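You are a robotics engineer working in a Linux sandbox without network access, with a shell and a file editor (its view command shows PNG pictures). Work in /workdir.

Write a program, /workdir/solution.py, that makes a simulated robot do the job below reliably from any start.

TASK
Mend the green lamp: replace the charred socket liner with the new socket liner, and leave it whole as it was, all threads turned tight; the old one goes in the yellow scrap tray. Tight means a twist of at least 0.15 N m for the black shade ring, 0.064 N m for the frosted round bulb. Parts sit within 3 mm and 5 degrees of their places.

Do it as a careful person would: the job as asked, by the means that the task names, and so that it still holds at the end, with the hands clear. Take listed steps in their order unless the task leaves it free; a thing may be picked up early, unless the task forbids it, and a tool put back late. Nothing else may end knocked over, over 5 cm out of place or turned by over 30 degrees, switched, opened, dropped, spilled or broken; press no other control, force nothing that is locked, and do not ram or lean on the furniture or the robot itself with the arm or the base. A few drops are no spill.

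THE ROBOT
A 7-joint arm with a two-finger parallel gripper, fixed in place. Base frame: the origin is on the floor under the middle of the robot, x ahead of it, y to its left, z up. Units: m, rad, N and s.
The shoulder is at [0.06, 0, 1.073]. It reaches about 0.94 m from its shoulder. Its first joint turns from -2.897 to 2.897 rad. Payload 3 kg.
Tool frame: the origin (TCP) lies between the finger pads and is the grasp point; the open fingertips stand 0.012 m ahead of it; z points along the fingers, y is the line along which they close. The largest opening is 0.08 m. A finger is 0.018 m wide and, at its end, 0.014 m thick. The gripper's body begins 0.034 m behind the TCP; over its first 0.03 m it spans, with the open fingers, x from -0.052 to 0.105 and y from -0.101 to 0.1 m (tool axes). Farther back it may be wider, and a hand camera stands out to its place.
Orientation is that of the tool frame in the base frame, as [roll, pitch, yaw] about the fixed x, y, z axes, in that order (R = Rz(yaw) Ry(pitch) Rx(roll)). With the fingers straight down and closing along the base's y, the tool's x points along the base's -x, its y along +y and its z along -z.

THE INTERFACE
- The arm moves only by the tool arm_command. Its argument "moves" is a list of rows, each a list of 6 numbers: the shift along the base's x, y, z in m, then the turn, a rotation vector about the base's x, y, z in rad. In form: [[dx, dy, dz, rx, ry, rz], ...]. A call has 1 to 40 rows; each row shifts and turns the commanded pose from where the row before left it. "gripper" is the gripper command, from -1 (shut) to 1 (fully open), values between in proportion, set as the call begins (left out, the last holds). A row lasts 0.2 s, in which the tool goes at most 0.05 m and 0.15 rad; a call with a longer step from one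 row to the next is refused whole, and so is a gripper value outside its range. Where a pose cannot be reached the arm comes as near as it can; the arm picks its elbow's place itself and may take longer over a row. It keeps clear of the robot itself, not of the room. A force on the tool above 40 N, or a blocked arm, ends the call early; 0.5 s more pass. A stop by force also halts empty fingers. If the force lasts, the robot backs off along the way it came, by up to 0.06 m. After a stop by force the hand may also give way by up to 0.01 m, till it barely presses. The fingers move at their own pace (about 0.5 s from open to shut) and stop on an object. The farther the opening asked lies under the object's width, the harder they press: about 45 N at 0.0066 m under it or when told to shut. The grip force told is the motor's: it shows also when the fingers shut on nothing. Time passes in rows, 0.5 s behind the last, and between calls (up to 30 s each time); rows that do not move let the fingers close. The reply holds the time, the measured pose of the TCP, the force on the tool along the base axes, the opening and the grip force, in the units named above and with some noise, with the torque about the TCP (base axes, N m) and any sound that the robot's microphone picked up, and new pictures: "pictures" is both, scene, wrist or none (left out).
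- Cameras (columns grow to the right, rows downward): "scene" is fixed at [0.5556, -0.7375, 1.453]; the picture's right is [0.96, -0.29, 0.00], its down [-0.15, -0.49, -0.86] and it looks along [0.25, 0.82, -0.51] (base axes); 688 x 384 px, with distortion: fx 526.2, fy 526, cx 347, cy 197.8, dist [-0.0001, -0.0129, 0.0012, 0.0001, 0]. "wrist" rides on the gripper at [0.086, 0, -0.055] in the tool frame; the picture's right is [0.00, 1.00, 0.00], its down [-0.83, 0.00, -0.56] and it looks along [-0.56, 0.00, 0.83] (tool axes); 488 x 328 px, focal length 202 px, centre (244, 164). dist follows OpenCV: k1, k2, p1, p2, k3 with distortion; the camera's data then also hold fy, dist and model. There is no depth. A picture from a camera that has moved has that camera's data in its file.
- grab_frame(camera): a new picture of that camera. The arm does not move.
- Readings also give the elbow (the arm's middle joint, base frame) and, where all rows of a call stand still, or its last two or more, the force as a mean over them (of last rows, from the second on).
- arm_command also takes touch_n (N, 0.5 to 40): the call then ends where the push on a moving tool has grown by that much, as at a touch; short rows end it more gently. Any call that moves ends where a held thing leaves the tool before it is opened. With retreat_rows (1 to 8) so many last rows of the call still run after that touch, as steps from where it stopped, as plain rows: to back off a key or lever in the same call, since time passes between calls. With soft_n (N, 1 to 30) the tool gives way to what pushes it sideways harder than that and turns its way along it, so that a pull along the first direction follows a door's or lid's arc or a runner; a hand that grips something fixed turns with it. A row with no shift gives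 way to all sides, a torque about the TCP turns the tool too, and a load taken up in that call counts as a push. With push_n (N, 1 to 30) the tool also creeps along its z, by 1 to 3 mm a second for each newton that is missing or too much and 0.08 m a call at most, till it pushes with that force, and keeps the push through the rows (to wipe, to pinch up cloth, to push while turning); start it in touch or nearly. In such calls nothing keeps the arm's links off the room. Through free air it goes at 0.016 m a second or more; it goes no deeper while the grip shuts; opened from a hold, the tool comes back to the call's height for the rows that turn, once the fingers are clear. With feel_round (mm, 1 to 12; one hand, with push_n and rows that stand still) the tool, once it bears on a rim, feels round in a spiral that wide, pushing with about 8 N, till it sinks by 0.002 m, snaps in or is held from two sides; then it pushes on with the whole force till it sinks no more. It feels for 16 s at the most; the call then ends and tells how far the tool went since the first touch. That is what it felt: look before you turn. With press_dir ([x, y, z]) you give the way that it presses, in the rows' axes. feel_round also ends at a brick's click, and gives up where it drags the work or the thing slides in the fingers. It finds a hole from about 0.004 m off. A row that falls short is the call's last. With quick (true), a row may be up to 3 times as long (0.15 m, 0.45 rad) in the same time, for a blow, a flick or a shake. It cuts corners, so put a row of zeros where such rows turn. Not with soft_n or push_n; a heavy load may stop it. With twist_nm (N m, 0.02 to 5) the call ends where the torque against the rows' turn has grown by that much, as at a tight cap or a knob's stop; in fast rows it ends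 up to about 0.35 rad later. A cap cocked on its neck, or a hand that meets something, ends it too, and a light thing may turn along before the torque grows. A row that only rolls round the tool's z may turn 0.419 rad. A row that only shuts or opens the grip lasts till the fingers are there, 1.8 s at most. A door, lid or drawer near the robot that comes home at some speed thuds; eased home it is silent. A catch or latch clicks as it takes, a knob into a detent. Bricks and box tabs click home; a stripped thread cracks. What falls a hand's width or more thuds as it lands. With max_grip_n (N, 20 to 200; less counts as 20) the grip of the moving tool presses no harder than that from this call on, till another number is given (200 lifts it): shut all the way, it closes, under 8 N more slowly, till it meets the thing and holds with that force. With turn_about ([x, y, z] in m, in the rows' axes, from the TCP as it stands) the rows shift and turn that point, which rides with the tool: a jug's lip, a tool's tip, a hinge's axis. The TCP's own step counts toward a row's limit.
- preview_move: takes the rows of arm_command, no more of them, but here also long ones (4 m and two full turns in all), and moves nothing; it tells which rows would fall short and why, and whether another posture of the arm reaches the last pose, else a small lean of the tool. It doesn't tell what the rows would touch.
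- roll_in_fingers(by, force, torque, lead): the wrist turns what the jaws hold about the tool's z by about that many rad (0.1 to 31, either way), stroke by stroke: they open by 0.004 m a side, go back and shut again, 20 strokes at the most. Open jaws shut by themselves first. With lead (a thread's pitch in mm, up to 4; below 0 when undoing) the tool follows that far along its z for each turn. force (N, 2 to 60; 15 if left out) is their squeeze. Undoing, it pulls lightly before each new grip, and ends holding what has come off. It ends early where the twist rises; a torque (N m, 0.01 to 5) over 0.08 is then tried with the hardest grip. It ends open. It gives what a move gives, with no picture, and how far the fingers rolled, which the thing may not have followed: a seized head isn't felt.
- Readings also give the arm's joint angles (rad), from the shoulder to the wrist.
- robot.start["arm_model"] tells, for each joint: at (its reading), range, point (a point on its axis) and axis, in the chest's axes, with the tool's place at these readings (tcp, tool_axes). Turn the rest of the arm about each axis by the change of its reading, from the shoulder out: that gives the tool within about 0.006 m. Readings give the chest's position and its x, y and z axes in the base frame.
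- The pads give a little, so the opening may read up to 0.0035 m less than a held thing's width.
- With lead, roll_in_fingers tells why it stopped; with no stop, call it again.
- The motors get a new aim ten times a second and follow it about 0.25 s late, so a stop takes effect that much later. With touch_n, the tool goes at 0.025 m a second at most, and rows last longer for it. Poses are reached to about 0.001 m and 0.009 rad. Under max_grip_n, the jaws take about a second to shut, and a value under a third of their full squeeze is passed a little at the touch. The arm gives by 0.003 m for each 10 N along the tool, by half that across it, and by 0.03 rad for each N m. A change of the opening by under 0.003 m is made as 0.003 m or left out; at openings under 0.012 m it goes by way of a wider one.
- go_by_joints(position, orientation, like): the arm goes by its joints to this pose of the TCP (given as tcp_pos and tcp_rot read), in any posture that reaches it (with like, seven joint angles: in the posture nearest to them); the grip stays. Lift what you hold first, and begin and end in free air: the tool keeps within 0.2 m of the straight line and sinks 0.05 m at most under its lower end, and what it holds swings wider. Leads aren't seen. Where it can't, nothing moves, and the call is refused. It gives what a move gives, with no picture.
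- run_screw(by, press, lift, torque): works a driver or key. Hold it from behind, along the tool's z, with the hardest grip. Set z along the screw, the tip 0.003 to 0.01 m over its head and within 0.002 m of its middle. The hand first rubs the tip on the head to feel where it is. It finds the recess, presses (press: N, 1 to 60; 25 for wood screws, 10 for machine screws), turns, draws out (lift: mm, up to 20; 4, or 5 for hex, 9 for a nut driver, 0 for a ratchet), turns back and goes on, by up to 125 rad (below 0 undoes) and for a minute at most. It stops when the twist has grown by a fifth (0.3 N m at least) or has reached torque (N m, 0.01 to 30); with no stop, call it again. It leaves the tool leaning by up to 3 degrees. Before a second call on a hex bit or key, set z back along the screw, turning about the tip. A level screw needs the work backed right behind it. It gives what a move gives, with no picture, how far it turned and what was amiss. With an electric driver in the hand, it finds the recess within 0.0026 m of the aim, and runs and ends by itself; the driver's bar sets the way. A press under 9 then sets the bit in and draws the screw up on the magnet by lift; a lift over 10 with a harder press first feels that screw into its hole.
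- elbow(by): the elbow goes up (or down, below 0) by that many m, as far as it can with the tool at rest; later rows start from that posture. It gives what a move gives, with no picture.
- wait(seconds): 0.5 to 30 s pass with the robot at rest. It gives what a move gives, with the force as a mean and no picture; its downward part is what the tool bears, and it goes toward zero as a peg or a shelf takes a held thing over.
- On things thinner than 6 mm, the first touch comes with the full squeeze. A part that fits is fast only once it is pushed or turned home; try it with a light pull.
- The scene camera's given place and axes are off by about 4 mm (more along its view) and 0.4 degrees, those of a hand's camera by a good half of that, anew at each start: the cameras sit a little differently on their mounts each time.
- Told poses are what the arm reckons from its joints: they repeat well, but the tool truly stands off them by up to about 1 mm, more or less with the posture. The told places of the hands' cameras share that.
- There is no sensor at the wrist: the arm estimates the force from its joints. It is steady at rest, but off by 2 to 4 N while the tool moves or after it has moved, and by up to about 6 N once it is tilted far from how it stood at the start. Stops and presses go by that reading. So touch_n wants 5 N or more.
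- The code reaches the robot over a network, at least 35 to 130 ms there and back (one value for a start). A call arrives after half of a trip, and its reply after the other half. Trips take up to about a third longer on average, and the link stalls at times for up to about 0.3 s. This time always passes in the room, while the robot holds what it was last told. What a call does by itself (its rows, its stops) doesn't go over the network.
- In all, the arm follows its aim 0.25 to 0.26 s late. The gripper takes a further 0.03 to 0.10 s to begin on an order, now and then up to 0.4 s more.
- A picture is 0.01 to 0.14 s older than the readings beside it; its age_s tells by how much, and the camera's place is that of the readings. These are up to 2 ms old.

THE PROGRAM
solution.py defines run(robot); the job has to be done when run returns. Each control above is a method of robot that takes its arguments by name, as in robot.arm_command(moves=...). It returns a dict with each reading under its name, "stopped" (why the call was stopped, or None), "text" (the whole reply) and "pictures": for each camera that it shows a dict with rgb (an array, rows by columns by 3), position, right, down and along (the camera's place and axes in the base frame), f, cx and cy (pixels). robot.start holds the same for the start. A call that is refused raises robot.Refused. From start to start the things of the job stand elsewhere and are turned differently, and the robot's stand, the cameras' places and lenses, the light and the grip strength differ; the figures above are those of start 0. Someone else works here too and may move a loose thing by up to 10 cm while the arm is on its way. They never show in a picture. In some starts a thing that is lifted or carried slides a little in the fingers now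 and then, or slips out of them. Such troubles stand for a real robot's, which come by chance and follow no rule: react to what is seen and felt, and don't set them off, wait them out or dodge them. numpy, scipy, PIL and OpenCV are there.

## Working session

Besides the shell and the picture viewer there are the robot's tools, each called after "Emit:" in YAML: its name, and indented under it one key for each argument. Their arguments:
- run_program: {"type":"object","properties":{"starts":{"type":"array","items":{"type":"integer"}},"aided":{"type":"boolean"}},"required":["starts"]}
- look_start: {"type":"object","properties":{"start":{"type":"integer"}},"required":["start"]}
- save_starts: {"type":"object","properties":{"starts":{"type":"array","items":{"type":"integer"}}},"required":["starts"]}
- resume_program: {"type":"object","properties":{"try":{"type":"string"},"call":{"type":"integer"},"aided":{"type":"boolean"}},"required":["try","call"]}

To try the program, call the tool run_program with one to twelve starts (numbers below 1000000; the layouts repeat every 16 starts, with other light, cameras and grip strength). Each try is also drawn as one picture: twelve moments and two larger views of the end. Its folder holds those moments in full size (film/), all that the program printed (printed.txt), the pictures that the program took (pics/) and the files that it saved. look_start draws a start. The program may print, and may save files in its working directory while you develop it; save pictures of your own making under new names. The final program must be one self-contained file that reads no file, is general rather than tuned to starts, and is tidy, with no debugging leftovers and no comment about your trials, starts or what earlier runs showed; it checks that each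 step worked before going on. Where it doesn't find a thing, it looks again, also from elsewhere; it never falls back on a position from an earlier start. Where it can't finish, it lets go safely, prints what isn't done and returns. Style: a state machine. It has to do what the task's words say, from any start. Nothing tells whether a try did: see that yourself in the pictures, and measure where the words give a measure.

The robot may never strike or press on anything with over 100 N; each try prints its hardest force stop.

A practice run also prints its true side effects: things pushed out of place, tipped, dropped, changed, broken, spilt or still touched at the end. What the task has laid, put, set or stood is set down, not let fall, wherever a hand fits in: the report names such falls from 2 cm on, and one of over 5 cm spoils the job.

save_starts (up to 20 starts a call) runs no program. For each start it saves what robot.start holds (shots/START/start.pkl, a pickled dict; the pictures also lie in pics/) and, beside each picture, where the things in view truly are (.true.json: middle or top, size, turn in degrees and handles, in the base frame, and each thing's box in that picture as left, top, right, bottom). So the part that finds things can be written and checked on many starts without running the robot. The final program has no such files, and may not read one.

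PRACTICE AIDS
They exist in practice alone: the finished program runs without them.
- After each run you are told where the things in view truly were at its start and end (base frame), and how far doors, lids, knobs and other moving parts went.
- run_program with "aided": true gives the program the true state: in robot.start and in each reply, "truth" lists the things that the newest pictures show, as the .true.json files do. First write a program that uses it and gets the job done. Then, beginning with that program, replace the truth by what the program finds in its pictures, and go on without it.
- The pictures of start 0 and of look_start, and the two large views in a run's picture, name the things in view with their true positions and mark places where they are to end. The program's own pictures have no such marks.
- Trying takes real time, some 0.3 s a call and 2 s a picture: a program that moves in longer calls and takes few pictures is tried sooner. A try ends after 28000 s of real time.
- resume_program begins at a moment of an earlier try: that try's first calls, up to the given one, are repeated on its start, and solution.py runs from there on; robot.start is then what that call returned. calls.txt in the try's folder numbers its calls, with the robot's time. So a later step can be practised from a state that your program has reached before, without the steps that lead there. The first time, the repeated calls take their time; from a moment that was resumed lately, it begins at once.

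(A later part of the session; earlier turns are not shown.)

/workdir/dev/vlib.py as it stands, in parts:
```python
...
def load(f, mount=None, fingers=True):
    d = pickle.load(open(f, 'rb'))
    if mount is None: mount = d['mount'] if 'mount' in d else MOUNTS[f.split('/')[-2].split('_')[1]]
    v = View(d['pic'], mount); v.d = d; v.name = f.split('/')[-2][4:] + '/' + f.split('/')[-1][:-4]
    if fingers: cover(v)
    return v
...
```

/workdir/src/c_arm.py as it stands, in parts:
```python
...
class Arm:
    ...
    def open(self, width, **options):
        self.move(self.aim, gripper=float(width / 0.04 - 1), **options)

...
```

```bash
cd /workdir && cat dev/hook.py dev/dbg.py dev/mk2.sh dev/vlib.py dev/pk.py dev/e21.py; ls runs | tail -15; ls runs/027_start16; cat runs/027_start16/log.txt | cut -c1-220 | head -230
```

```text
# ---- dev hook
import pickle, traceback, time as _time
_run = run
_KEYS = dict(base='base', dome='dome', bulb='bulb', shade='shell', old='charred', new='new')
_U = np.array([1, -1, 0]) / 2 ** .5; _V = np.array([1, 1, 0]) / 2 ** .5
def run(robot):
    log = open('log.txt', 'w'); T = {}; S = dict(n=0, state='', job=None, t=0.0, pic=None, now=[], worst={})
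    def say(*a): print('%5.0f' % S['t'], *a, file=log, flush=True)
    def take(r):
        S['now'] = []
        for t in r.get('truth') or []:
            if 'centre' in t and 'size' in t: T[t['name']] = t; S['now'].append(t['name'])
    class Proxy:
        start = robot.start; Refused = robot.Refused
        def __getattr__(s, name):
            f = getattr(robot, name)
            def call(**k):
                if 'before_call' in globals(): before_call(S, robot, name, k)
                r = f(**k); S['t'] = r.get('time', S['t']); S['calls'] = S.get('calls', 0) + 1
                if name == 'grab_frame': take(r); S['pic'] = r['pictures'].get('wrist')
                elif r.get('stopped') or 'heard' in r['text'] or name != 'arm_command':
                    say('      #%d' % S['calls'], name[:4], r['tcp_pos'], 'w', r['gripper_width'], 'F', r['ft_force'], (r['stopped'] or '')[:64], *[l for l in r['text'].split('\n') if l.startswith(('heard', 'fingers'))])
                return r
            return call
    def wrap_method(cls, name, after):
        f = getattr(cls, name)
        def g(s, *a, **k):
            r = f(s, *a, **k); after(s, r, *a, **k); return r
        setattr(cls, name, g)
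    def true_foot(key):
        for n, t in T.items():
            if key in n and n in S['now']: return np.array([t['centre'][0], t['centre'][1], t['foot_top_z'][0]]), t['tilt']
        return None, None
    def looked(job, view):
        S['n'] += 1; S['job'] = job; b = job.bench
        bel = {t.name: (t.place.foot, t.place.axis, t.seated, t.lost) for t in b.things if t.place} if b else {}
        pickle.dump(dict(pic=S['pic'], truth=dict(T), now=S['now'], at=job.arm.at, w=job.arm.width, tag=S['state'], mount=job.mount, beliefs=bel, held=b and b.held and b.held.name), open('%02d_%s.pkl' % (S['n'], S['state']), 'wb'))
        say('  look %02d #%d' % (S['n'], S['calls']), np.round(job.arm.at, 3).tolist(), 'w', job.arm.width, *(['grip', np.round(b.grip.foot * 1000, 1), np.round(b.grip.axis, 3)] if b and b.held else []))
    def reviewed(job, view, main):
        out = []
        for a, k in _KEYS.items():
            th = getattr(job.bench, a); p, tilt = true_foot(k)
            if p is not None and th.place and (th is main or th is job.bench.held or a == 'base'): out.append('%s %s%s' % (a, np.round((th.place.foot - p) * 1000, 1).tolist(), ' tilt %d' % tilt if tilt else ''))
        say('    review', main and main.name, '| err', *out)
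    wrap_method(Job, 'look', looked); wrap_method(Job, 'review', reviewed)
    _match = Bench.match
    def match(s, thing, view, guess, *a, **k):
        p, sup = _match(s, thing, view, guess, *a, **k)
        if sup < 0.65 or np.linalg.norm(p.foot - guess.foot) > 0.0025: say('      match', thing.name, '%.2f' % sup, np.round((p.foot - guess.foot) * 1000, 1), 'lean %.3f' % p.lean)
        return p, sup
    Bench.match = match
    _search = Job.search
    def search(s, thing, view):
        old = thing.place and thing.place.foot.round(3); say('  SEARCH', thing.name, old); _search(s, thing, view)
        say('  found', thing.place.foot.round(3)); print('t=%.0f %s searched %s: %s -> %s lean %.2f' % (S['t'], S['state'], thing.name, old, thing.place.foot.round(3), thing.place.lean))
    Job.search = search
    for st in State:
        def make(st, f):
            def g(job):
                S['state'] = st.name.lower(); say(st.name, '#%d' % S.get('calls', 0))
                try: r = f(job)
                except Setback as e: say('  SETBACK', e); print('t=%.0f' % S['t'], end=' '); raise
                if st is State.SURVEY:
                    L = job.bench.base.place.foot; say('  mount', np.round(job.mount * 1000, 1), 'lamp', L.round(4), *['| %s %s' % (t.name, np.round([(t.place.foot - L) @ _U, (t.place.foot - L) @ _V, t.place.foot[2]], 3)) for t in job.bench.things[5:] if t.place])
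                return r
            setattr(Job, st.name.lower(), g)
        make(st, getattr(Job, st.name.lower()))
    try: _run(Proxy())
    except Exception: print(traceback.format_exc()); say(traceback.format_exc())
    print('t=%.0f calls %d pics %d' % (S['t'], S.get('calls', 0), S['n']))

import pickle
U = np.array([1, -1, 0]) / 2 ** .5; V = np.array([1, 1, 0]) / 2 ** .5
class Dbg(Arm):
    def __init__(s, robot):
        s.T = {}; s.n = 0; s.quiet = False
        if 'arm_model' not in robot.start:
            st = pickle.load(open('/workdir/shots/0/start.pkl', 'rb')); robot.start['arm_model'] = st['arm_model']
        super().__init__(robot)
    def take(s, r):
        for t in r.get('truth') or []:
            if 'centre' in t and 'size' in t: s.T[t['name']] = t
    def tr(s, k): return [t for n, t in s.T.items() if k in n][0]
    def P(s, k): return np.array(s.tr(k)['centre'])
    def show(s, tag, *ks, save=False):
        if ks or save:
            r = s.robot.grab_frame(camera='wrist'); s.take(r)
            if save:
                pickle.dump({'pic': r['pictures']['wrist'], 'truth': dict(s.T), 'at': s.at, 'w': s.width, 'tag': tag}, open('%s.pkl' % tag, 'wb'))
                cv2.imwrite('%s.png' % tag, r['pictures']['wrist']['rgb'][:, :, ::-1])
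        print('%-8s t=%.1f' % (tag, s.reply['time']), np.round(s.at, 4).tolist(), 'F', s.force.tolist(), 'w', s.width, s.stopped[:50], s.heard, *['| %s %s y%s t%s' % (k, s.P(k).tolist(), s.tr(k)['yaw'], s.tr(k)['tilt']) for k in ks]); s.heard = ''
    def wait(s, t=0.6): s.read(s.robot.wait(seconds=t))
#!/bin/sh
cd /workdir && cat src/a_head.py src/c_arm.py dev/dbg.py $1 > solution.py && python -c "import ast;ast.parse(open('solution.py').read())"
import sys, os, glob, pickle, time
sys.path.insert(0, '/workdir/dev')
from pk import find, sheet
for f in ('a_head', 'b_vision', 'b_shapes', 'c_arm', 'd_bench', 'e_plan', 'f_job'):
    if os.path.exists('/workdir/src/%s.py' % f): exec(compile(open('/workdir/src/%s.py' % f).read(), f, 'exec'))
np.set_printoptions(suppress=True, linewidth=170, precision=2)
MOUNTS = pickle.load(open('/workdir/dev/mounts.pkl', 'rb'))
RUNS = ['020_start1', '021_start0', '021_start2', '021_start3', '021_start5', '021_start8', '021_start12', '021_start4', '021_start15']
U = np.array([1, -1, 0]) / 2 ** .5; V = np.array([1, 1, 0]) / 2 ** .5
def cover(v):
    for side in (1, -1): v.cover(carried((FINGER_OUTLINE + [0, v.d['w'] / 2, 0]) * [1, side, 1], v.d['at']))
def load(f, mount=None, fingers=True):
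    d = pickle.load(open(f, 'rb'))
    if mount is None: mount = d['mount'] if 'mount' in d else MOUNTS[f.split('/')[-2].split('_')[1]]
    v = View(d['pic'], mount); v.d = d; v.name = f.split('/')[-2][4:] + '/' + f.split('/')[-1][:-4]
    if fingers: cover(v)
    return v
def tr(v, k): return [t for n, t in v.d['truth'].items() if k in n][0]
def foot(v, k):
    t = tr(v, k); return np.array([t['centre'][0], t['centre'][1], t['foot_top_z'][0]])
def draw(v, items, size=480, pad=12, gain=1.4):
    E = [s.edges(p, v, 3.5) for s, p in items]
    px = np.vstack([v.project(e[0])[0] for e in E if len(e[0])] or [np.array([[0, 0], [488, 328.]])])
    lo, hi = px.min(0) - pad, px.max(0) + pad; k = size / (hi - lo).max()
    M = np.array([[k, 0, -lo[0] * k], [0, k, -lo[1] * k]])
    im = cv2.warpAffine(cv2.convertScaleAbs(v.d['pic']['rgb'][:, :, ::-1], alpha=gain), M, (size, int((hi - lo)[1] * k)), flags=cv2.INTER_CUBIC)
    for e in E:
        if not len(e[0]): continue
        m, s = edge_misses(v, e, 1.5)
        for p, mm, ss in zip(v.project(e[0])[0], m, s):
            cv2.circle(im, tuple(np.round((p - lo) * k * 16).astype(int).tolist()), 20, (0, 255, 0) if ss > 5 and abs(mm) < .8 else (0, 0, 255), -1, cv2.LINE_AA, 4)
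    cv2.putText(im, v.name, (3, 14), 0, 0.45, (255, 255, 0), 1); return im
def uv(p, L): return np.array([(p - L) @ U, (p - L) @ V, p[2] - 0.751]) * 1000
KEYS = dict(base='base', dome='dome', bulb='bulb', shade='shell', old='charred', new='new')
def true_bench(run, cache={}):
    if run not in cache:
        views = [load(f) for f in find(run, 'over') + find(run, 'cal') + find(run, 'calt')]
        cache[run] = Place(foot(views[1], 'dome')), views
    B = Bench(*cache[run]); L = B.base.place.foot
    B.block.place = Place(L + 0.115 * U - 0.025 * V); B.tray.place = Place(L + 0.218 * U - 0.01 * V)
    return B
def sync(B, v):
    for a, k in KEYS.items():
        try: getattr(B, a).place = Place(foot(v, k))
        except IndexError: pass
    try:
        s = tr(v, 'shade'); B.shade.place = Place([s['centre'][0], s['centre'][1], s['foot_top_z'][1] - 0.0407])
    except IndexError: pass
    B.base.place = Place(np.r_[B.base.place.foot[:2], 0.751])
    for t in B.things:
        if t.seat is not None and t.place: t.seated = apart(t.place.foot, B.base.place.foot) < 0.004 and abs(t.place.foot[2] - 0.751 - t.seat) < 0.004
HELD = dict(dome='dome', dome2='dome', bulb='bulb', bulb2='bulb', unit='shade', unit2='shade', old='old', new='new', tray='old')
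def held_in(B, v):
    tag = v.d['tag']; a, _, b = tag.partition('_')
    if b in ('up', 'there', 'turned', 'low') or tag == 'tray_hover': return getattr(B, HELD[a])
import sys, glob, pickle, cv2, numpy as np
def find(run, tag):
    fs = sorted(glob.glob('/workdir/runs/%s/*_%s.pkl' % (run, tag)) + glob.glob('/workdir/runs/%s/%s.pkl' % (run, tag)))
    return fs
def sheet(ims, cols, out='/workdir/dev/v.png'):
    ims = list(ims); H = max(i.shape[0] for i in ims); W = max(i.shape[1] for i in ims)
    ims = [cv2.copyMakeBorder(i, 0, H - i.shape[0], 0, W - i.shape[1], 0) for i in ims]
    while len(ims) % cols: ims.append(ims[0] * 0)
    cv2.imwrite(out, np.vstack([np.hstack(ims[i:i + cols]) for i in range(0, len(ims), cols)]))
if __name__ == '__main__':
    run = sys.argv[1]; ims = []
    for tag in sys.argv[2:]:
        for f in find(run, tag)[:1]:
            im = cv2.convertScaleAbs(pickle.load(open(f, 'rb'))['pic']['rgb'][:, :, ::-1], alpha=1.3)
            cv2.putText(im, tag, (3, 14), 0, 0.5, (0, 0, 255), 1); ims.append(im)
    sheet(ims, 3)
def run(robot):
    a = Dbg(robot); a.wait()
    a.go(pose(a.at[:3], 1.6)); h = a.aim.copy()
    def mz(n, t=0.5):
        out = []
        for _ in range(n): a.wait(t); out.append(a.reply['moment'][2])
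        return np.array(out)
    for t, n in ((0.5, 16), (3, 6)):
        m = mz(n, t); print('wait', t, m, m.mean().round(3), m.std().round(3))
    print(a.reply['text'])
    for tq in (0.15, 0.2, 0.25):
        out = []
        for k in range(5):
            a.go(h); y = a.at[3]; why = a.move(pose(h, h[3] - 0.3), turn=0.008, twist_nm=tq, rest=0); out.append(round(a.at[3] - y, 3))
        print('free', tq, out)
    a.go(h); a.move(pose(h, h[3] - 0.04)); m = mz(8); print('free after -', m.mean().round(3), 'lag', (a.at[3] - a.aim[3]).round(4))
    a.move(h); m = mz(8); print('free after +', m.mean().round(3), 'lag', (a.at[3] - a.aim[3]).round(4))
    a.shut(25); a.move(pose(h, h[3] + 0.4), turn=0.05); m = mz(8); a.show('back %.3f' % m.mean(), 'bulb')
    for k in range(22):
        a.move(pose(a.aim, a.aim[3] - (0.1 if k < 3 else 0.025))); m = mz(8); a.show('Mz %.3f lag %.4f' % (m.mean(), a.at[3] - a.aim[3]), 'bulb', 'base')
        if m.mean() > 0.3: break
021_start0
021_start12
021_start15
021_start2
021_start3
021_start4
021_start5
021_start8
022_start3
023_start3
024_start3
025_start3
027_start16
028_start16
029_start16
01_survey.pkl
02_survey.pkl
03_survey.pkl
04_survey.pkl
05_survey.pkl
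06_survey.pkl
07_survey.pkl
08_dome_off.pkl
09_dome_off.pkl
10_dome_off.pkl
11_dome_off.pkl
12_bulb_out.pkl
13_bulb_out.pkl
14_bulb_out.pkl
15_bulb_out.pkl
16_bulb_out.pkl
17_bulb_out.pkl
18_shade_off.pkl
19_shade_off.pkl
20_shade_off.pkl
21_shade_off.pkl
22_old_liner_out.pkl
23_old_liner_out.pkl
24_old_liner_out.pkl
25_old_liner_out.pkl
26_new_liner_in.pkl
27_new_liner_in.pkl
28_new_liner_in.pkl
29_new_liner_in.pkl
30_shade_on.pkl
31_shade_on.pkl
32_shade_on.pkl
33_shade_on.pkl
34_ring_tight.pkl
35_ring_tight.pkl
36_bulb_in.pkl
37_bulb_in.pkl
38_bulb_in.pkl
39_bulb_in.pkl
40_dome_on.pkl
41_dome_on.pkl
42_dome_on.pkl
43_dome_on.pkl
44_check.pkl
calls.txt
film
film.png
log.txt
pics
printed.txt
solution.py
    0 SURVEY #0
    3   look 01 #4 [0.527, 0.136, 1.094, 0.786, -0.004, -0.002] w 0.08
    5   look 02 #6 [0.518, 0.187, 1.094, 0.784, -0.003, -0.002] w 0.08
   10   look 03 #9 [0.635, 0.297, 0.98, -1.023, 0.002, 0.005] w 0.08
   13   look 04 #11 [0.635, 0.297, 0.979, 3.479, -0.002, 0.002] w 0.08
   15   look 05 #13 [0.635, 0.297, 0.979, 1.978, 0.004, 0.0] w 0.08
   17   look 06 #15 [0.635, 0.297, 0.979, 0.475, 0.003, 0.002] w 0.08
   18   look 07 #17 [0.635, 0.297, 0.98, 0.479, 0.496, 0.001] w 0.08
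   18       match new liner 0.00 [0. 0. 0.] lean 0.000
   18       match new liner 0.00 [0. 0. 0.] lean 0.000
   18       match new liner 0.00 [0. 0. 0.] lean 0.000
   18       match new liner 0.00 [0. 0. 0.] lean 0.000
   18       match new liner 0.00 [0. 0. 0.] lean 0.000
   18       match new liner 0.00 [0. 0. 0.] lean 0.000
   18   mount [-0.4  0.   2.5 -0.5 -0.7  0.4] lamp [0.6367 0.297  0.7507] | scrap tray [ 0.22  -0.012  0.751] | bulb block [ 0.114 -0.024  0.751] | new liner [-0.154  0.036  0.752]
   18 DOME_OFF #17
   30   look 08 #19 [0.636, 0.297, 0.98, 0.529, -0.002, -0.002] w 0.05
   30     review dome | err base [0.6, 0.3, -0.3] dome [0.6, 0.3, -0.3]
   38   look 09 #24 [0.636, 0.297, 0.98, 0.529, -0.002, -0.002] w 0.0222 grip [-0.4 -0.2 86.5] [ 0.002 -0.006 -1.   ]
   38     review None | err base [0.6, 0.3, -0.3] dome [0.2, -0.4, 0.1]
   43   look 10 #26 [0.681, 0.443, 0.893, 0.529, -0.002, -0.0] w 0.0222 grip [-0.2 -0.5 86.7] [ 0.003 -0.006 -1.   ]
   43     review None | err base [0.6, 0.3, -0.3] dome [0.1, 0.2, 0.1]
   48       #28 arm_ [0.6808, 0.4434, 0.8374] w 0.0222 F [-0.7, 0.1, -1.7] stopped in row 13: the force on the tool changed by as much as w
   49       #29 arm_ [0.6808, 0.4433, 0.8374] w 0.0222 F [-0.7, -0.3, -1.7] stopped in row 2: the force on the tool changed by as much as wa
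   52   look 11 #32 [0.681, 0.443, 0.892, 0.529, -0.0, -0.0] w 0.0502
   52     review dome | err base [0.6, 0.3, -0.3] dome [0.3, 0.3, -0.3]
   52 BULB_OUT #32
   56   look 12 #34 [0.637, 0.297, 0.93, 2.093, -0.0, 0.004] w 0.0622
   56     review bulb | err base [0.8, 0.1, -0.3] bulb [0.8, 0.1, -0.3]
   56       match bulb 1.00 [ 0.4 -0.2 -3.6] lean 0.000
  128       #37 roll [0.637, 0.2974, 0.883] w 0.0648 F [1.1, -0.4, -1.2]  fingers rolled: -14.835
  128   SETBACK the bulb has not come off its thread
  130       #38 wait [0.637, 0.2975, 0.883] w 0.0648 F [1.0, -0.3, -1.1] 
  132 BULB_OUT #40
  137   look 13 #42 [0.637, 0.298, 0.932, 2.096, 0.002, 0.004] w 0.0618
  137     review bulb | err base [0.7, -0.1, -0.3] bulb [0.7, -0.1, -6.9]
  137       match bulb 0.98 [ 0.3 -0.2  3.2] lean 0.001
  139   look 14 #44 [0.637, 0.298, 0.938, 2.096, 0.002, 0.004] w 0.0618
  139     review bulb | err base [0.7, -0.2, -0.3] bulb [0.7, -0.2, -0.1]
  139       match bulb 0.99 [ 0.3 -0.2  3.1] lean 0.001
  152       #47 roll [0.6365, 0.2972, 0.8884] w 0.0438 F [0.2, -0.9, -1.5] it has come off its thread and is still held fingers rolled: -2.269
  153   look 15 #49 [0.637, 0.297, 0.944, 4.362, -0.0, 0.002] w 0.0436 grip [-0.  -0.4 53.5] [ 0.004  0.    -1.   ]
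  153     review None | err base [0.7, -0.2, -0.3] bulb [0.3, 0.3, 0.5]
  159   look 16 #51 [0.7, 0.199, 0.86, 2.236, -0.002, -0.001] w 0.0432 grip [-1.2  0.  53.6] [ 0.016 -0.006 -1.   ]
  159     review bulb block | err base [0.7, -0.2, -0.3] bulb [-0.1, 0.5, -0.3]
  164       #53 arm_ [0.7005, 0.1977, 0.804] w 0.0432 F [0.4, -0.7, 0.2] stopped in row 13: the force on the tool changed by as much as w
  165       #54 arm_ [0.7005, 0.1977, 0.804] w 0.0432 F [0.1, -0.3, 0.7] stopped in row 2: the force on the tool changed by as much as wa
  168   look 17 #57 [0.7, 0.198, 0.859, 2.102, -0.002, -0.001] w 0.0622
  168     review bulb | err base [0.7, -0.2, -0.3] bulb [1.0, 0.2, -0.1]
  168 SHADE_OFF #57
  171   look 18 #59 [0.637, 0.297, 0.89, 0.918, -0.0, 0.0] w 0.0592
  171     review shade | err base [1.0, -0.2, -0.3] shade [1.0, -0.2, -0.3]
  176       #61 arm_ [0.6377, 0.2975, 0.834] w 0.0592 F [-0.8, -1.0, 0.9] stopped in row 13: the force on the tool changed by as much as w
  177       #62 arm_ [0.6375, 0.2972, 0.8338] w 0.0592 F [-1.0, -0.8, 0.8] stopped in row 2: the force on the tool changed by as much as wa
  182       #66 arm_ [0.6369, 0.2973, 0.8372] w 0.0484 F [0.2, 2.1, -2.3]  heard: pop
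  184   look 19 #68 [0.638, 0.297, 0.892, 0.924, -0.0, -0.003] w 0.0484 grip [ 0.7 -0.5 29.3] [ 0.006 -0.003 -1.   ]
  184     review None | err base [1.0, -0.2, -0.3] shade [0.7, -0.3, -0.2]
  189   look 20 #70 [0.429, 0.445, 0.835, 0.924, -0.0, 0.004] w 0.0484 grip [ 0.6 -0.8 29.4] [ 0.006 -0.003 -1.   ]
  189     review None | err base [1.0, -0.2, -0.3] shade [0.8, 0.2, -0.6]
  196       #72 arm_ [0.4281, 0.4451, 0.78] w 0.0484 F [-0.8, -1.3, -0.6] stopped in row 13: the force on the tool changed by as much as w
  197       #73 arm_ [0.4279, 0.4448, 0.78] w 0.0484 F [-0.4, -1.7, -0.8] stopped in row 2: the force on the tool changed by as much as wa
  199   look 21 #76 [0.428, 0.445, 0.835, 0.922, -0.0, 0.004] w 0.0604
  199     review shade | err base [1.0, -0.2, -0.3] shade [0.8, 0.2, -0.3]
  199 OLD_LINER_OUT #76
  204   look 22 #78 [0.637, 0.297, 0.881, 0.004, -0.001, 0.002] w 0.0364
  204     review charred liner | err base [0.2, 0.5, -0.3] old [0.2, 0.5, -0.3]
  212   look 23 #83 [0.636, 0.297, 0.882, 0.006, -0.0, 0.002] w 0.0276 grip [ 1.  -0.9 21.9] [ 0.004 -0.008 -1.   ]
  212     review None | err base [0.2, 0.5, -0.3] old [-0.5, -0.5, 0.2]
  216   look 24 #85 [0.785, 0.134, 0.832, 0.006, -0.0, 0.002] w 0.0276 grip [ 0.9 -0.8 21.4] [ 0.005 -0.009 -1.   ]
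  216     review scrap tray | err base [0.2, 0.5, -0.3] old [0.5, -0.7, 0.1]
  222       #87 arm_ [0.7861, 0.1374, 0.7765] w 0.0276 F [0.8, -0.3, 0.6] stopped in row 13: the force on the tool changed by as much as w
  223       #88 arm_ [0.7865, 0.1374, 0.7765] w 0.0276 F [0.6, -0.1, 0.3] stopped in row 2: the force on the tool changed by as much as wa
  225   look 25 #91 [0.785, 0.137, 0.831, 0.006, -0.0, 0.002] w 0.0356
  225     review charred liner | err base [0.2, 0.5, -0.3] old [0.0, -0.2, 0.3]
  225 NEW_LINER_IN #91
  231   look 26 #93 [0.554, 0.432, 0.828, 0.006, -0.001, 0.002] w 0.0396
  231     review new liner | err base [0.2, 0.5, -0.3] new [-0.3, 0.5, 0.7]
  239   look 27 #98 [0.553, 0.434, 0.828, 0.006, -0.0, 0.002] w 0.0276 grip [-0.2 -0.7 22.6] [ 0.002 -0.014 -1.   ]
  239     review None | err base [0.2, 0.5, -0.3] new [-0.1, 0.0, 0.3] tilt 1
  242   look 28 #100 [0.637, 0.298, 0.882, 0.006, -0.0, 0.002] w 0.0276 grip [-0.3 -0.6 23. ] [ 0.002 -0.015 -1.   ]
  242     review lamp | err base [0.2, 0.1, -0.3] new [0.6, -0.4, -0.1] tilt 1
  248       #103 arm_ [0.6364, 0.2978, 0.8274] w 0.0278 F [0.2, 0.2, -1.3] stopped in row 13: the force on the tool changed by as much as w
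  250       #104 arm_ [0.6363, 0.2978, 0.8274] w 0.0278 F [0.2, 0.4, -0.7] stopped in row 2: the force on the tool changed by as much as wa
  252   look 29 #107 [0.636, 0.298, 0.883, -0.004, -0.0, 0.002] w 0.0398
  252     review new liner | err base [0.2, 0.1, -0.3] new [-0.7, 0.2, 0.7]
  252 SHADE_ON #107
  256   look 30 #109 [0.428, 0.444, 0.835, -0.004, -0.0, 0.002] w 0.0598
  256     review shade | err base [0.2, 0.1, -0.3] shade [0.6, 0.3, -0.3]
  260       #111 arm_ [0.4273, 0.4437, 0.7802] w 0.0598 F [-0.6, -0.4, 0.2] stopped in row 13: the force on the tool changed by as much as w
  261       #112 arm_ [0.4274, 0.4438, 0.7801] w 0.0598 F [-0.8, -0.8, 1.0] stopped in row 2: the force on the tool changed by as much as wa
  265   look 31 #116 [0.428, 0.444, 0.836, -0.004, -0.0, 0.002] w 0.0476 grip [ 0.2 -0.6 30.5] [ 0.006 -0.004 -1.   ]
  265     review None | err base [0.2, 0.1, -0.3] shade [0.3, 0.2, -0.4]
  270   look 32 #118 [0.637, 0.298, 0.89, -0.004, -0.0, 0.002] w 0.0476 grip [ 0.3 -0.9 30.6] [ 0.007 -0.004 -1.   ]
  270     review lamp | err base [0.2, 0.1, -0.3] shade [-0.1, 0.2, -0.7]
  277       #120 arm_ [0.6367, 0.2978, 0.8366] w 0.0476 F [-1.0, -0.7, 0.1] stopped in row 13: the force on the tool changed by as much as w
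  278       #121 arm_ [0.6367, 0.2978, 0.8366] w 0.0476 F [-0.6, -0.6, 0.1] stopped in row 2: the force on the tool changed by as much as wa
  280   look 33 #124 [0.637, 0.298, 0.891, -0.004, -0.0, 0.002] w 0.0596
  280     review shade | err base [0.2, 0.1, -0.3] shade [-0.4, 0.4, 0.2]
  280 RING_TIGHT #124
  282   look 34 #126 [0.637, 0.298, 0.889, -0.004, -0.0, 0.002] w 0.0596
  282     review shade | err base [0.8, 0.3, -0.3] shade [-0.2, 0.3, -1.3]
  287       #128 arm_ [0.6368, 0.2979, 0.8353] w 0.0596 F [-0.7, -1.8, 0.2] stopped in row 13: the force on the tool changed by as much as w
  288       #129 arm_ [0.6368, 0.298, 0.8353] w 0.0596 F [-0.4, -1.4, 0.1] stopped in row 2: the force on the tool changed by as much as wa
  294       #133 arm_ [0.6367, 0.2978, 0.8343] w 0.0476 F [0.1, -1.5, -0.4] stopped in row 3: the force on the tool passed its limit at 40 N heard: snap
  299       #138 arm_ [0.6378, 0.2976, 0.8353] w 0.0476 F [1.6, 0.2, -0.5] stopped in row 4: the torque grew by the amount asked; the comma
  302   look 35 #141 [0.638, 0.298, 0.89, -0.173, -0.0, 0.002] w 0.0596
  302     review shade | err base [-0.6, 0.4, -0.3] shade [-0.6, 0.4, -0.3]
  302 BULB_IN #141
  307   look 36 #143 [0.701, 0.199, 0.859, 2.1, -0.002, 0.002] w 0.0626
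  307     review bulb | err base [-0.6, 0.4, -0.3] bulb [1.2, 0.2, -0.1]
  315   look 37 #148 [0.701, 0.199, 0.859, 2.229, -0.002, 0.002] w 0.0428 grip [-0.7  0.2 52.8] [ 0.011 -0.012 -1.   ]
  315     review None | err base [0.4, 0.4, -0.3] bulb [0.2, -0.2, 0.1] tilt 1
  322   look 38 #150 [0.636, 0.297, 0.937, -1.037, -0.0, -0.002] w 0.0428 grip [-1.2  0.  53.1] [ 0.011 -0.018 -1.   ]
  322     review lamp | err base [0.9, 0.4, -0.3] bulb [0.8, -0.7, -0.7]
  327       #152 arm_ [0.6365, 0.298, 0.8827] w 0.0428 F [-1.0, 0.2, 0.2] stopped in row 13: the force on the tool changed by as much as w
  328       #153 arm_ [0.6365, 0.298, 0.8827] w 0.0428 F [-0.4, 0.5, -0.6] stopped in row 2: the force on the tool changed by as much as wa
  400       #154 roll [0.6372, 0.2977, 0.8753] w 0.0652 F [0.9, -0.2, -1.6] the twist at the wrist rose to the torque asked for fingers rolled: 15.568
  405       #157 arm_ [0.637, 0.298, 0.8757] w 0.0432 F [-0.2, -0.6, -1.0] stopped in row 3: the torque grew by the amount asked; the comma
  408   look 39 #160 [0.637, 0.298, 0.93, 1.241, 0.002, -0.004] w 0.0622
  408     review bulb | err base [-0.2, 0.2, -0.3] bulb [-0.2, -0.2, 6.6]
  408       match bulb 0.88 [ 0.2 -0.3 -3.7] lean 0.000
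  408 DOME_ON #160
  410   look 40 #162 [0.682, 0.443, 0.893, 0.664, -0.004, -0.001] w 0.0492
  410     review dome | err base [-0.2, 0.2, -0.3] dome [0.4, 0.2, -0.1]
  417   look 41 #167 [0.681, 0.442, 0.893, 0.655, -0.002, -0.001] w 0.0226 grip [-0.1  0.6 86.5] [ 0.005 -0.016 -1.   ]
  417     review None | err base [-0.2, 0.2, -0.3] dome [0.0, -0.2, 0.4] tilt 1
  422   look 42 #169 [0.637, 0.297, 0.979, 0.655, -0.002, -0.001] w 0.0226 grip [-0.4  0.6 86.7] [ 0.003 -0.015 -1.   ]
  422     review lamp | err base [-0.2, 0.2, -0.3] dome [0.1, 0.2, 0.3] tilt 1
  427       #171 arm_ [0.6372, 0.2968, 0.9243] w 0.0226 F [0.0, -1.3, 0.6] stopped in row 13: the force on the tool changed by as much as w
  428       #172 arm_ [0.6375, 0.2969, 0.9243] w 0.0224 F [-0.4, -1.9, -0.2] stopped in row 2: the force on the tool changed by as much as wa
  431   look 43 #175 [0.637, 0.296, 0.979, 0.653, -0.005, -0.002] w 0.0496
  431     review dome | err base [-0.2, 0.2, -0.3] dome [0.7, -0.3, -0.0]
  431 CHECK #175
  433   look 44 #177 [0.653, 0.188, 1.041, 0.788, -0.003, 0.004] w 0.0496
  433     review lamp | err base [0.5, 0.1, -0.3]
```

```bash
cd /workdir && cat runs/027_start16/printed.txt; echo; sed -n 125,160p runs/027_start16/calls.txt | cut -c1-200; cat runs/029_start16/printed.txt | cut -c1-250; cat runs/028_start16/printed.txt | cut -c1-250; python - <<'E'
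import pickle
d=pickle.load(open('/workdir/runs/027_start16/39_bulb_in.pkl','rb'))
for k,v in d['truth'].items(): print(v)
E
```

```text
t=128 Trying to unscrew the bulb: the bulb has not come off its thread
The lamp is mended, and the charred liner is in the scrap tray.
t=433 calls 177 pics 44

125 281.8 s arm_command
126 281.9 s grab_frame
127 283.4 s arm_command
128 286.6 s arm_command
129 287.7 s arm_command
130 288.7 s arm_command
131 290.7 s arm_command
132 292.6 s arm_command
133 293.7 s arm_command
134 294.6 s arm_command
135 295.8 s arm_command
136 296.7 s arm_command
137 297.9 s arm_command
138 299.4 s arm_command
139 300.6 s arm_command
140 302.0 s arm_command
141 302.1 s grab_frame
142 307.3 s arm_command
143 307.3 s grab_frame
144 308.6 s arm_command
145 311.6 s arm_command
146 313.3 s arm_command
147 314.9 s arm_command
148 315.0 s grab_frame
149 322.1 s arm_command
150 322.2 s grab_frame
151 323.6 s arm_command
152 326.9 s arm_command
153 328.1 s arm_command
154 399.5 s roll_in_fingers
155 402.3 s arm_command
156 404.1 s arm_command
157 405.1 s arm_command
158 406.3 s arm_command
159 407.6 s arm_command
160 407.7 s grab_frame
wait 0.5 [-0.1  -0.09 -0.1  -0.1  -0.1  -0.09 -0.09 -0.1  -0.09 -0.09 -0.09 -0.09
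 -0.08 -0.09 -0.1  -0.09] -0.093 0.006
wait 3 [-0.09 -0.08 -0.09 -0.09 -0.08 -0.08] -0.085 0.005
time: 442.4
tcp_pos: [0.6375, 0.2977, 0.8757]
tcp_rot: [-3.138, 0.002, -1.541]
ft_force: [-0.9, -0.1, -1.0]
mean force: [-0.93, -0.15, -1.12]
moment: [0.19, -0.09, -0.08]
gripper_width: 0.0652
gripper_force: 0.1
joint angles: [0.166, 0.574, 0.339, 1.82, -0.257, 0.785, -0.963]
elbow: [0.2889, 0.0662, 1.296]
chest position: [0.0001, 0.0, 1.0731]
chest axes: [[1.0, 0.0, 0.0], [0.0, 1.0, 0.0], [0.0, 0.0, 1.0]]
stops so far: 1, the hardest at 40 N
free 0.15 [np.float64(-0.089), np.float64(-0.089), np.float64(-0.116), np.float64(-0.059), np.float64(-0.011)]
free 0.2 [np.float64(-0.211), np.float64(-0.018), np.float64(-0.295), np.float64(-0.299), np.float64(-0.006)]
free 0.25 [np.float64(-0.24), np.float64(-0.298), np.float64(-0.298), np.float64(-0.297), np.float64(-0.295)]
free after - -0.05 lag 0.0086
free after + -0.028 lag 0.0006
back -0.090 t=582.4 [0.6366, 0.2982, 0.8757, 2.0036, -0.002, -0.0016] F [-0.9, 0.3, -1.6] w 0.0436   | bulb [0.637, 0.297, 0.861] y106.0 t0
Mz -0.002 lag 0.0026 t=592.0 [0.6366, 0.2982, 0.8756, 1.9026, -0.0, -0.0016] F [-1.6, -0.3, -0.4] w 0.0436   | bulb [0.637, 0.297, 0.861] y101.0 t0 | base [0.637, 0.297, 0.795] y-48.0 t0
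Mz 0.004 lag 0.0086 t=601.5 [0.6367, 0.2983, 0.8756, 1.8086, -0.0, -0.0016] F [0.3, 1.2, -0.8] w 0.0436   | bulb [0.637, 0.297, 0.861] y95.0 t0 | base [0.637, 0.297, 0.795] y-48.0 t0
Mz 0.020 lag 0.0086 t=611.7 [0.6367, 0.2983, 0.8756, 1.7086, -0.0, -0.0016] F [0.7, 0.7, -1.4] w 0.0436   | bulb [0.637, 0.297, 0.861] y89.0 t0 | base [0.637, 0.297, 0.795] y-48.0 t0
Mz -0.184 lag 0.0036 t=621.2 [0.6367, 0.2983, 0.8756, 1.6786, -0.0, -0.0016] F [0.6, 0.2, -2.1] w 0.0436   | bulb [0.637, 0.297, 0.861] y88.0 t0 | base [0.637, 0.297, 0.795] y-48.0 t0
Mz 0.060 lag 0.0076 t=630.9 [0.6368, 0.2983, 0.8756, 1.6576, -0.0, -0.0016] F [0.7, 0.0, -1.9] w 0.0436   | bulb [0.637, 0.297, 0.861] y86.0 t0 | base [0.637, 0.297, 0.795] y-48.0 t0
Mz -0.069 lag 0.0036 t=640.5 [0.6368, 0.2983, 0.8756, 1.6286, -0.0, -0.0016] F [-0.1, 0.1, -2.0] w 0.0436   | bulb [0.637, 0.297, 0.861] y85.0 t0 | base [0.637, 0.297, 0.795] y-48.0 t0
Mz 0.092 lag 0.0036 t=650.1 [0.6368, 0.2983, 0.8756, 1.6036, -0.0, -0.0016] F [-0.3, 0.1, -1.6] w 0.0436   | bulb [0.636, 0.297, 0.861] y83.0 t0 | base [0.637, 0.297, 0.795] y-48.0 t0
Mz -0.177 lag 0.0046 t=659.7 [0.6368, 0.2983, 0.8756, 1.5796, -0.0, -0.0016] F [0.2, 0.0, -1.3] w 0.0434   | bulb [0.636, 0.297, 0.861] y82.0 t0 | base [0.636, 0.297, 0.795] y-48.0 t0
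Mz -0.232 lag 0.0056 t=669.3 [0.6368, 0.2983, 0.8756, 1.5556, -0.0, -0.0016] F [-0.3, 0.2, -1.6] w 0.0434   | bulb [0.636, 0.297, 0.861] y80.0 t0 | base [0.636, 0.297, 0.795] y-48.0 t0
Mz 0.024 lag 0.0056 t=678.9 [0.6368, 0.2983, 0.8756, 1.5306, 0.002, -0.0016] F [-0.5, -0.9, -1.4] w 0.0434   | bulb [0.636, 0.297, 0.861] y79.0 t0 | base [0.636, 0.297, 0.795] y-48.0 t0
Mz -0.139 lag 0.0026 t=688.5 [0.6368, 0.2983, 0.8756, 1.5026, 0.002, -0.0016] F [-1.2, -0.5, -1.5] w 0.0434   | bulb [0.636, 0.297, 0.861] y77.0 t0 | base [0.636, 0.297, 0.795] y-48.0 t0
Mz -0.166 lag 0.0096 t=698.1 [0.6368, 0.2983, 0.8756, 1.4846, 0.002, -0.0016] F [-1.1, -1.1, -1.7] w 0.0434   | bulb [0.636, 0.297, 0.861] y76.0 t0 | base [0.636, 0.297, 0.795] y-48.0 t0
Mz -0.085 lag 0.0076 t=707.7 [0.6369, 0.2983, 0.8756, 1.4576, 0.002, -0.0016] F [0.2, -1.0, -1.6] w 0.0434   | bulb [0.636, 0.297, 0.861] y75.0 t0 | base [0.636, 0.297, 0.795] y-48.0 t0
Mz -0.030 lag 0.0076 t=717.4 [0.6369, 0.2983, 0.8756, 1.4326, 0.002, -0.0016] F [-0.1, -0.2, -1.4] w 0.0434   | bulb [0.636, 0.297, 0.861] y73.0 t0 | base [0.636, 0.297, 0.795] y-48.0 t0
Mz 0.056 lag 0.0096 t=727.0 [0.6369, 0.2984, 0.8756, 1.4096, 0.002, -0.0016] F [-0.3, -0.5, -1.5] w 0.0434   | bulb [0.636, 0.297, 0.861] y72.0 t0 | base [0.636, 0.297, 0.795] y-48.0 t0
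Mz 0.546 lag 0.0226 t=736.8 [0.6369, 0.2984, 0.8756, 1.3976, 0.002, -0.0016] F [-0.2, -0.5, -1.4] w 0.0434   | bulb [0.636, 0.297, 0.861] y71.0 t0 | base [0.636, 0.297, 0.795] y-49.0 t0
start    t=400.7 [0.6371, 0.2979, 0.875, 0.0996, -0.016, 0.0016] F [0.9, -0.2, -1.4] w 0.0652   | base [0.637, 0.297, 0.795] y-48.0 t0 | bulb [0.637, 0.297, 0.861] y84.0 t0
free 0.04 -0.402  [-0.06, -0.12, -0.03]
free 0.06 -0.001 stopped in row 2: the torque grew by the amount as [-0.1, 0.01, -0.36]
free 0.08 -0.016 stopped in row 2: the torque grew by the amount as [-0.2, -0.05, -0.2]
free 0.11 -0.138 stopped in row 6: the torque grew by the amount as [-0.12, -0.18, 0.0]
shut 0.04000000000000001
Mz 0.08  t=421.6 [0.6367, 0.2977, 0.8749, 1.5886, 0.002, 0.0016] F [0.2, 0.9, -1.1] w 0.0438   | bulb [0.637, 0.297, 0.861] y83.0 t0 | base [0.637, 0.297, 0.795] y-48.0 t0
Mz 0.07  t=423.1 [0.6367, 0.2977, 0.8749, 1.5776, 0.002, 0.0016] F [0.5, 0.7, -1.1] w 0.0438   | bulb [0.637, 0.297, 0.861] y82.0 t0 | base [0.637, 0.297, 0.795] y-48.0 t0
Mz 0.00  t=424.5 [0.6367, 0.2977, 0.8749, 1.5636, 0.002, 0.0016] F [0.6, 0.7, -0.9] w 0.0438   | bulb [0.637, 0.297, 0.861] y81.0 t0 | base [0.637, 0.297, 0.795] y-48.0 t0
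Mz 0.00  t=426.0 [0.6367, 0.2977, 0.8749, 1.5486, 0.002, 0.0016] F [0.6, 0.2, -0.7] w 0.0438   | bulb [0.637, 0.297, 0.861] y81.0 t0 | base [0.637, 0.297, 0.795] y-48.0 t0
Mz -0.12 t=427.4 [0.6367, 0.2977, 0.8749, 1.5336, 0.001, 0.0016] F [0.5, 0.6, -0.3] w 0.0438   | bulb [0.637, 0.297, 0.861] y80.0 t0 | base [0.637, 0.297, 0.795] y-48.0 t0
Mz 0.04  t=428.9 [0.6367, 0.2977, 0.8749, 1.5186, 0.002, 0.0016] F [0.3, 0.2, -1.2] w 0.0438   | bulb [0.637, 0.297, 0.861] y79.0 t0 | base [0.637, 0.297, 0.795] y-48.0 t0
Mz 0.05  t=430.3 [0.6367, 0.2977, 0.8749, 1.5046, 0.002, 0.0016] F [0.4, 0.1, -1.1] w 0.0438   | bulb [0.637, 0.297, 0.861] y78.0 t0 | base [0.637, 0.297, 0.795] y-48.0 t0
Mz 0.01  t=431.8 [0.6367, 0.2977, 0.8749, 1.4906, 0.002, 0.0016] F [0.0, 0.1, -1.4] w 0.0438   | bulb [0.637, 0.297, 0.861] y77.0 t0 | base [0.637, 0.297, 0.795] y-48.0 t0
Mz 0.16  t=433.2 [0.6367, 0.2977, 0.8749, 1.4746, 0.002, 0.0016] F [-0.1, 0.9, -1.2] w 0.0438   | bulb [0.637, 0.297, 0.861] y76.0 t0 | base [0.637, 0.297, 0.795] y-48.0 t0
Mz 0.04  t=434.7 [0.6367, 0.2977, 0.8748, 1.4606, 0.002, 0.0016] F [-0.1, 0.8, -1.3] w 0.0438   | bulb [0.637, 0.297, 0.861] y75.0 t0 | base [0.637, 0.297, 0.795] y-48.0 t0
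Mz 0.10  t=436.1 [0.6367, 0.2977, 0.8748, 1.4396, 0.002, 0.0016] F [-0.7, 0.4, -1.9] w 0.0438   | bulb [0.637, 0.297, 0.861] y74.0 t0 | base [0.637, 0.297, 0.795] y-48.0 t0
Mz 0.03  t=437.6 [0.6367, 0.2977, 0.8748, 1.4256, 0.001, 0.0016] F [-1.2, 0.4, -1.9] w 0.0438   | bulb [0.637, 0.297, 0.861] y74.0 t0 | base [0.637, 0.297, 0.795] y-48.0 t0
Mz 0.10  t=439.0 [0.6367, 0.2977, 0.8748, 1.4116, 0.002, 0.0016] F [-1.2, 0.1, -1.3] w 0.0438   | bulb [0.637, 0.297, 0.861] y73.0 t0 | base [0.637, 0.297, 0.795] y-48.0 t0
Mz 0.40  t=440.4 [0.6367, 0.2977, 0.8748, 1.4016, 0.002, 0.0016] F [-1.2, -0.1, -1.7] w 0.0438   | bulb [0.637, 0.297, 0.861] y72.0 t0 | base [0.637, 0.297, 0.795] y-48.0 t0
Mz 0.57  t=441.9 [0.6367, 0.2977, 0.8748, 1.3996, 0.002, 0.0016] F [-1.0, -0.2, -1.8] w 0.0438   | bulb [0.637, 0.297, 0.861] y72.0 t0 | base [0.637, 0.297, 0.795] y-48.0 t0
Mz 0.91  t=443.3 [0.6368, 0.2979, 0.8748, 1.3836, 0.002, 0.0016] F [-0.9, 0.7, -1.4] w 0.044   | bulb [0.637, 0.297, 0.861] y72.0 t0 | base [0.637, 0.297, 0.795] y-48.0 t0
Mz 0.72  t=444.8 [0.6368, 0.2979, 0.8748, 1.3666, 0.002, 0.0004] F [-1.0, 0.4, -1.4] w 0.044   | bulb [0.637, 0.297, 0.861] y72.0 t0 | base [0.637, 0.297, 0.795] y-48.0 t0
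Mz 0.71  t=446.2 [0.6368, 0.298, 0.8748, 1.3576, 0.004, -0.0006] F [-1.1, 0.3, -1.4] w 0.044   | bulb [0.637, 0.297, 0.861] y72.0 t0 | base [0.637, 0.297, 0.795] y-48.0 t0
Mz 0.80  t=447.7 [0.6368, 0.2981, 0.8748, 1.3426, 0.003, -0.0006] F [-1.3, 0.1, -1.8] w 0.044   | bulb [0.637, 0.297, 0.861] y72.0 t0 | base [0.637, 0.297, 0.795] y-48.0 t0
Mz 0.60  t=449.1 [0.6369, 0.2982, 0.8748, 1.3266, 0.004, 0.0006] F [-1.4, 0.5, -1.5] w 0.0442   | bulb [0.637, 0.297, 0.861] y72.0 t0 | base [0.637, 0.297, 0.795] y-49.0 t0
Mz 0.63  t=450.6 [0.6371, 0.2983, 0.8747, 1.3106, 0.004, 0.0006] F [-0.9, 0.5, -1.6] w 0.0442   | bulb [0.637, 0.297, 0.861] y72.0 t0 | base [0.637, 0.297, 0.795] y-49.0 t0
Mz 0.67  t=452.0 [0.6371, 0.298, 0.8747, 1.2916, -0.004, -0.0006] F [0.6, 2.8, -1.7] w 0.0442   | bulb [0.637, 0.297, 0.861] y71.0 t0 | base [0.637, 0.297, 0.795] y-49.0 t0
Mz 0.76  t=453.5 [0.6371, 0.298, 0.8747, 1.2816, -0.005, -0.0004] F [-0.8, 0.7, -1.4] w 0.0442   | bulb [0.637, 0.297, 0.861] y71.0 t0 | base [0.637, 0.297, 0.795] y-49.0 t0
Mz 0.68  t=454.9 [0.6372, 0.2982, 0.8747, 1.2636, -0.004, 0.0004] F [-0.4, 1.4, -1.7] w 0.0442   | bulb [0.637, 0.297, 0.861] y71.0 t0 | base [0.637, 0.297, 0.795] y-49.0 t0
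Mz 0.58  t=456.4 [0.6372, 0.2983, 0.8747, 1.2456, -0.003, -0.0004] F [-0.4, 1.0, -1.8] w 0.0442   | bulb [0.637, 0.297, 0.861] y71.0 t0 | base [0.637, 0.297, 0.795] y-49.0 t0
Mz 0.46  t=457.8 [0.6372, 0.298, 0.8747, 1.2306, -0.004, -0.0016] F [0.8, 2.8, -1.3] w 0.0442   | bulb [0.637, 0.297, 0.861] y71.0 t0 | base [0.637, 0.297, 0.795] y-49.0 t0
Mz 0.58  t=459.3 [0.6372, 0.2979, 0.8747, 1.2166, -0.003, -0.0016] F [-0.8, 0.6, -1.4] w 0.0442   | bulb [0.637, 0.297, 0.861] y71.0 t0 | base [0.637, 0.297, 0.795] y-49.0 t0
Mz 0.43  t=460.7 [0.6372, 0.2979, 0.8747, 1.2026, -0.004, -0.0016] F [-0.2, 0.5, -1.8] w 0.0442   | bulb [0.637, 0.297, 0.861] y71.0 t0 | base [0.637, 0.297, 0.795] y-49.0 t0
Mz 0.38  t=462.2 [0.6372, 0.2979, 0.8747, 1.1866, -0.003, -0.0016] F [0.0, 0.1, -2.0] w 0.0442   | bulb [0.637, 0.297, 0.861] y71.0 t0 | base [0.637, 0.297, 0.795] y-50.0 t0
Mz 0.47  t=463.6 [0.6372, 0.2979, 0.8747, 1.1656, -0.003, -0.0016] F [0.6, 0.1, -1.1] w 0.0442   | bulb [0.637, 0.297, 0.861] y71.0 t0 | base [0.637, 0.297, 0.795] y-50.0 t0
Mz 0.55  t=465.1 [0.6372, 0.298, 0.8747, 1.1556, -0.003, -0.0016] F [0.3, 0.1, -0.9] w 0.0442   | bulb [0.637, 0.297, 0.861] y71.0 t0 | base [0.637, 0.297, 0.795] y-50.0 t0
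Mz 0.50  t=466.5 [0.6373, 0.2981, 0.8747, 1.1386, -0.004, -0.0016] F [-0.1, -0.1, -0.7] w 0.044   | bulb [0.637, 0.297, 0.861] y70.0 t0 | base [0.637, 0.297, 0.795] y-50.0 t0
Mz 0.42  t=468.0 [0.6373, 0.2981, 0.8747, 1.1246, -0.003, -0.0016] F [-0.3, -0.9, -0.9] w 0.044   | bulb [0.637, 0.297, 0.861] y70.0 t0 | base [0.637, 0.297, 0.795] y-50.0 t0
Mz 0.42  t=469.4 [0.6374, 0.2983, 0.8747, 1.1116, -0.004, -0.0016] F [-0.4, -0.4, -0.5] w 0.044   | bulb [0.637, 0.297, 0.861] y70.0 t0 | base [0.637, 0.297, 0.795] y-50.0 t0
Mz 0.34  t=470.9 [0.6373, 0.298, 0.8747, 1.0926, -0.002, -0.0016] F [-0.1, -0.4, -0.2] w 0.0438   | bulb [0.637, 0.297, 0.861] y70.0 t0 | base [0.637, 0.297, 0.795] y-50.0 t0
Mz 0.43  t=472.3 [0.6374, 0.2982, 0.8747, 1.0766, -0.002, -0.0016] F [-0.1, 0.2, -0.3] w 0.0438   | bulb [0.637, 0.297, 0.861] y70.0 t0 | base [0.637, 0.297, 0.795] y-50.0 t0
Mz 0.44  t=473.8 [0.6373, 0.2979, 0.8747, 1.0576, -0.004, -0.0016] F [-0.7, 0.1, -0.9] w 0.0436   | bulb [0.637, 0.297, 0.861] y70.0 t0 | base [0.637, 0.297, 0.795] y-50.0 t0
Mz 0.39  t=475.2 [0.6373, 0.298, 0.8747, 1.0476, -0.004, -0.0016] F [-0.5, -0.3, -0.9] w 0.0436   | bulb [0.637, 0.297, 0.861] y70.0 t0 | base [0.637, 0.297, 0.795] y-50.0 t0
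Mz 0.32  t=476.7 [0.6374, 0.2982, 0.8747, 1.0316, -0.004, 0.0006] F [-0.5, 0.7, -0.9] w 0.0434   | bulb [0.637, 0.297, 0.861] y70.0 t0 | base [0.637, 0.297, 0.795] y-50.0 t0
Mz 0.42  t=478.1 [0.6373, 0.2979, 0.8747, 1.0146, -0.004, -0.0004] F [-0.2, 0.9, -1.6] w 0.0432   | bulb [0.637, 0.297, 0.861] y70.0 t0 | base [0.637, 0.297, 0.795] y-50.0 t0
{'name': 'new socket liner', 'centre': [0.637, 0.298, 0.822], 'size': [0.029, 0.029, 0.035], 'yaw': 10.0, 'tilt': 0, 'foot_top_z': [0.805, 0.84]}
{'name': 'green enamel shade', 'centre': [0.637, 0.297, 0.831], 'size': [0.126, 0.126, 0.028], 'yaw': -53.0, 'tilt': 0, 'foot_top_z': [0.817, 0.845]}
{'name': 'opal lamp dome', 'centre': [0.681, 0.443, 0.798], 'size': [0.124, 0.124, 0.095], 'yaw': -45.0, 'tilt': 0, 'foot_top_z': [0.751, 0.846]}
{'name': 'green lamp base', 'centre': [0.637, 0.297, 0.795], 'size': [0.116, 0.116, 0.088], 'yaw': -48.0, 'tilt': 0, 'foot_top_z': [0.751, 0.839]}
{'name': 'lamp repair board', 'centre': [0.682, 0.357, 0.754], 'size': [0.64, 0.3, 0.029], 'yaw': -45.0, 'tilt': 0, 'foot_top_z': [0.74, 0.769]}
{'name': 'yellow scrap tray', 'centre': [0.784, 0.136, 0.762], 'size': [0.1, 0.084, 0.022], 'yaw': -45.0, 'tilt': 0, 'foot_top_z': [0.751, 0.773]}
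{'name': 'brown lamp plug', 'centre': [0.781, 0.283, 0.758], 'size': [0.022, 0.015, 0.039], 'yaw': 45.0, 'tilt': 90, 'foot_top_z': [0.751, 0.766]}
{'name': 'black shade ring', 'centre': [0.637, 0.297, 0.827], 'size': [0.05, 0.05, 0.013], 'yaw': -58.0, 'tilt': 0, 'foot_top_z': [0.82, 0.833]}
{'name': 'brass socket shell', 'centre': [0.637, 0.297, 0.825], 'size': [0.046, 0.046, 0.039], 'yaw': -53.0, 'tilt': 0, 'foot_top_z': [0.805, 0.844]}
{'name': 'frosted round bulb', 'centre': [0.637, 0.297, 0.861], 'size': [0.045, 0.045, 0.076], 'yaw': 82.0, 'tilt': 0, 'foot_top_z': [0.823, 0.899]}
{'name': 'charred socket liner', 'centre': [0.785, 0.137, 0.772], 'size': [0.029, 0.029, 0.035], 'yaw': -45.0, 'tilt': 0, 'foot_top_z': [0.755, 0.79]}
{'name': 'lamp leaflet', 'centre': [1.113, -0.017, 0.873], 'size': [0.42, 0.193, 0.265], 'yaw': -59.0, 'tilt': 0, 'foot_top_z': [0.74, 1.005]}
```

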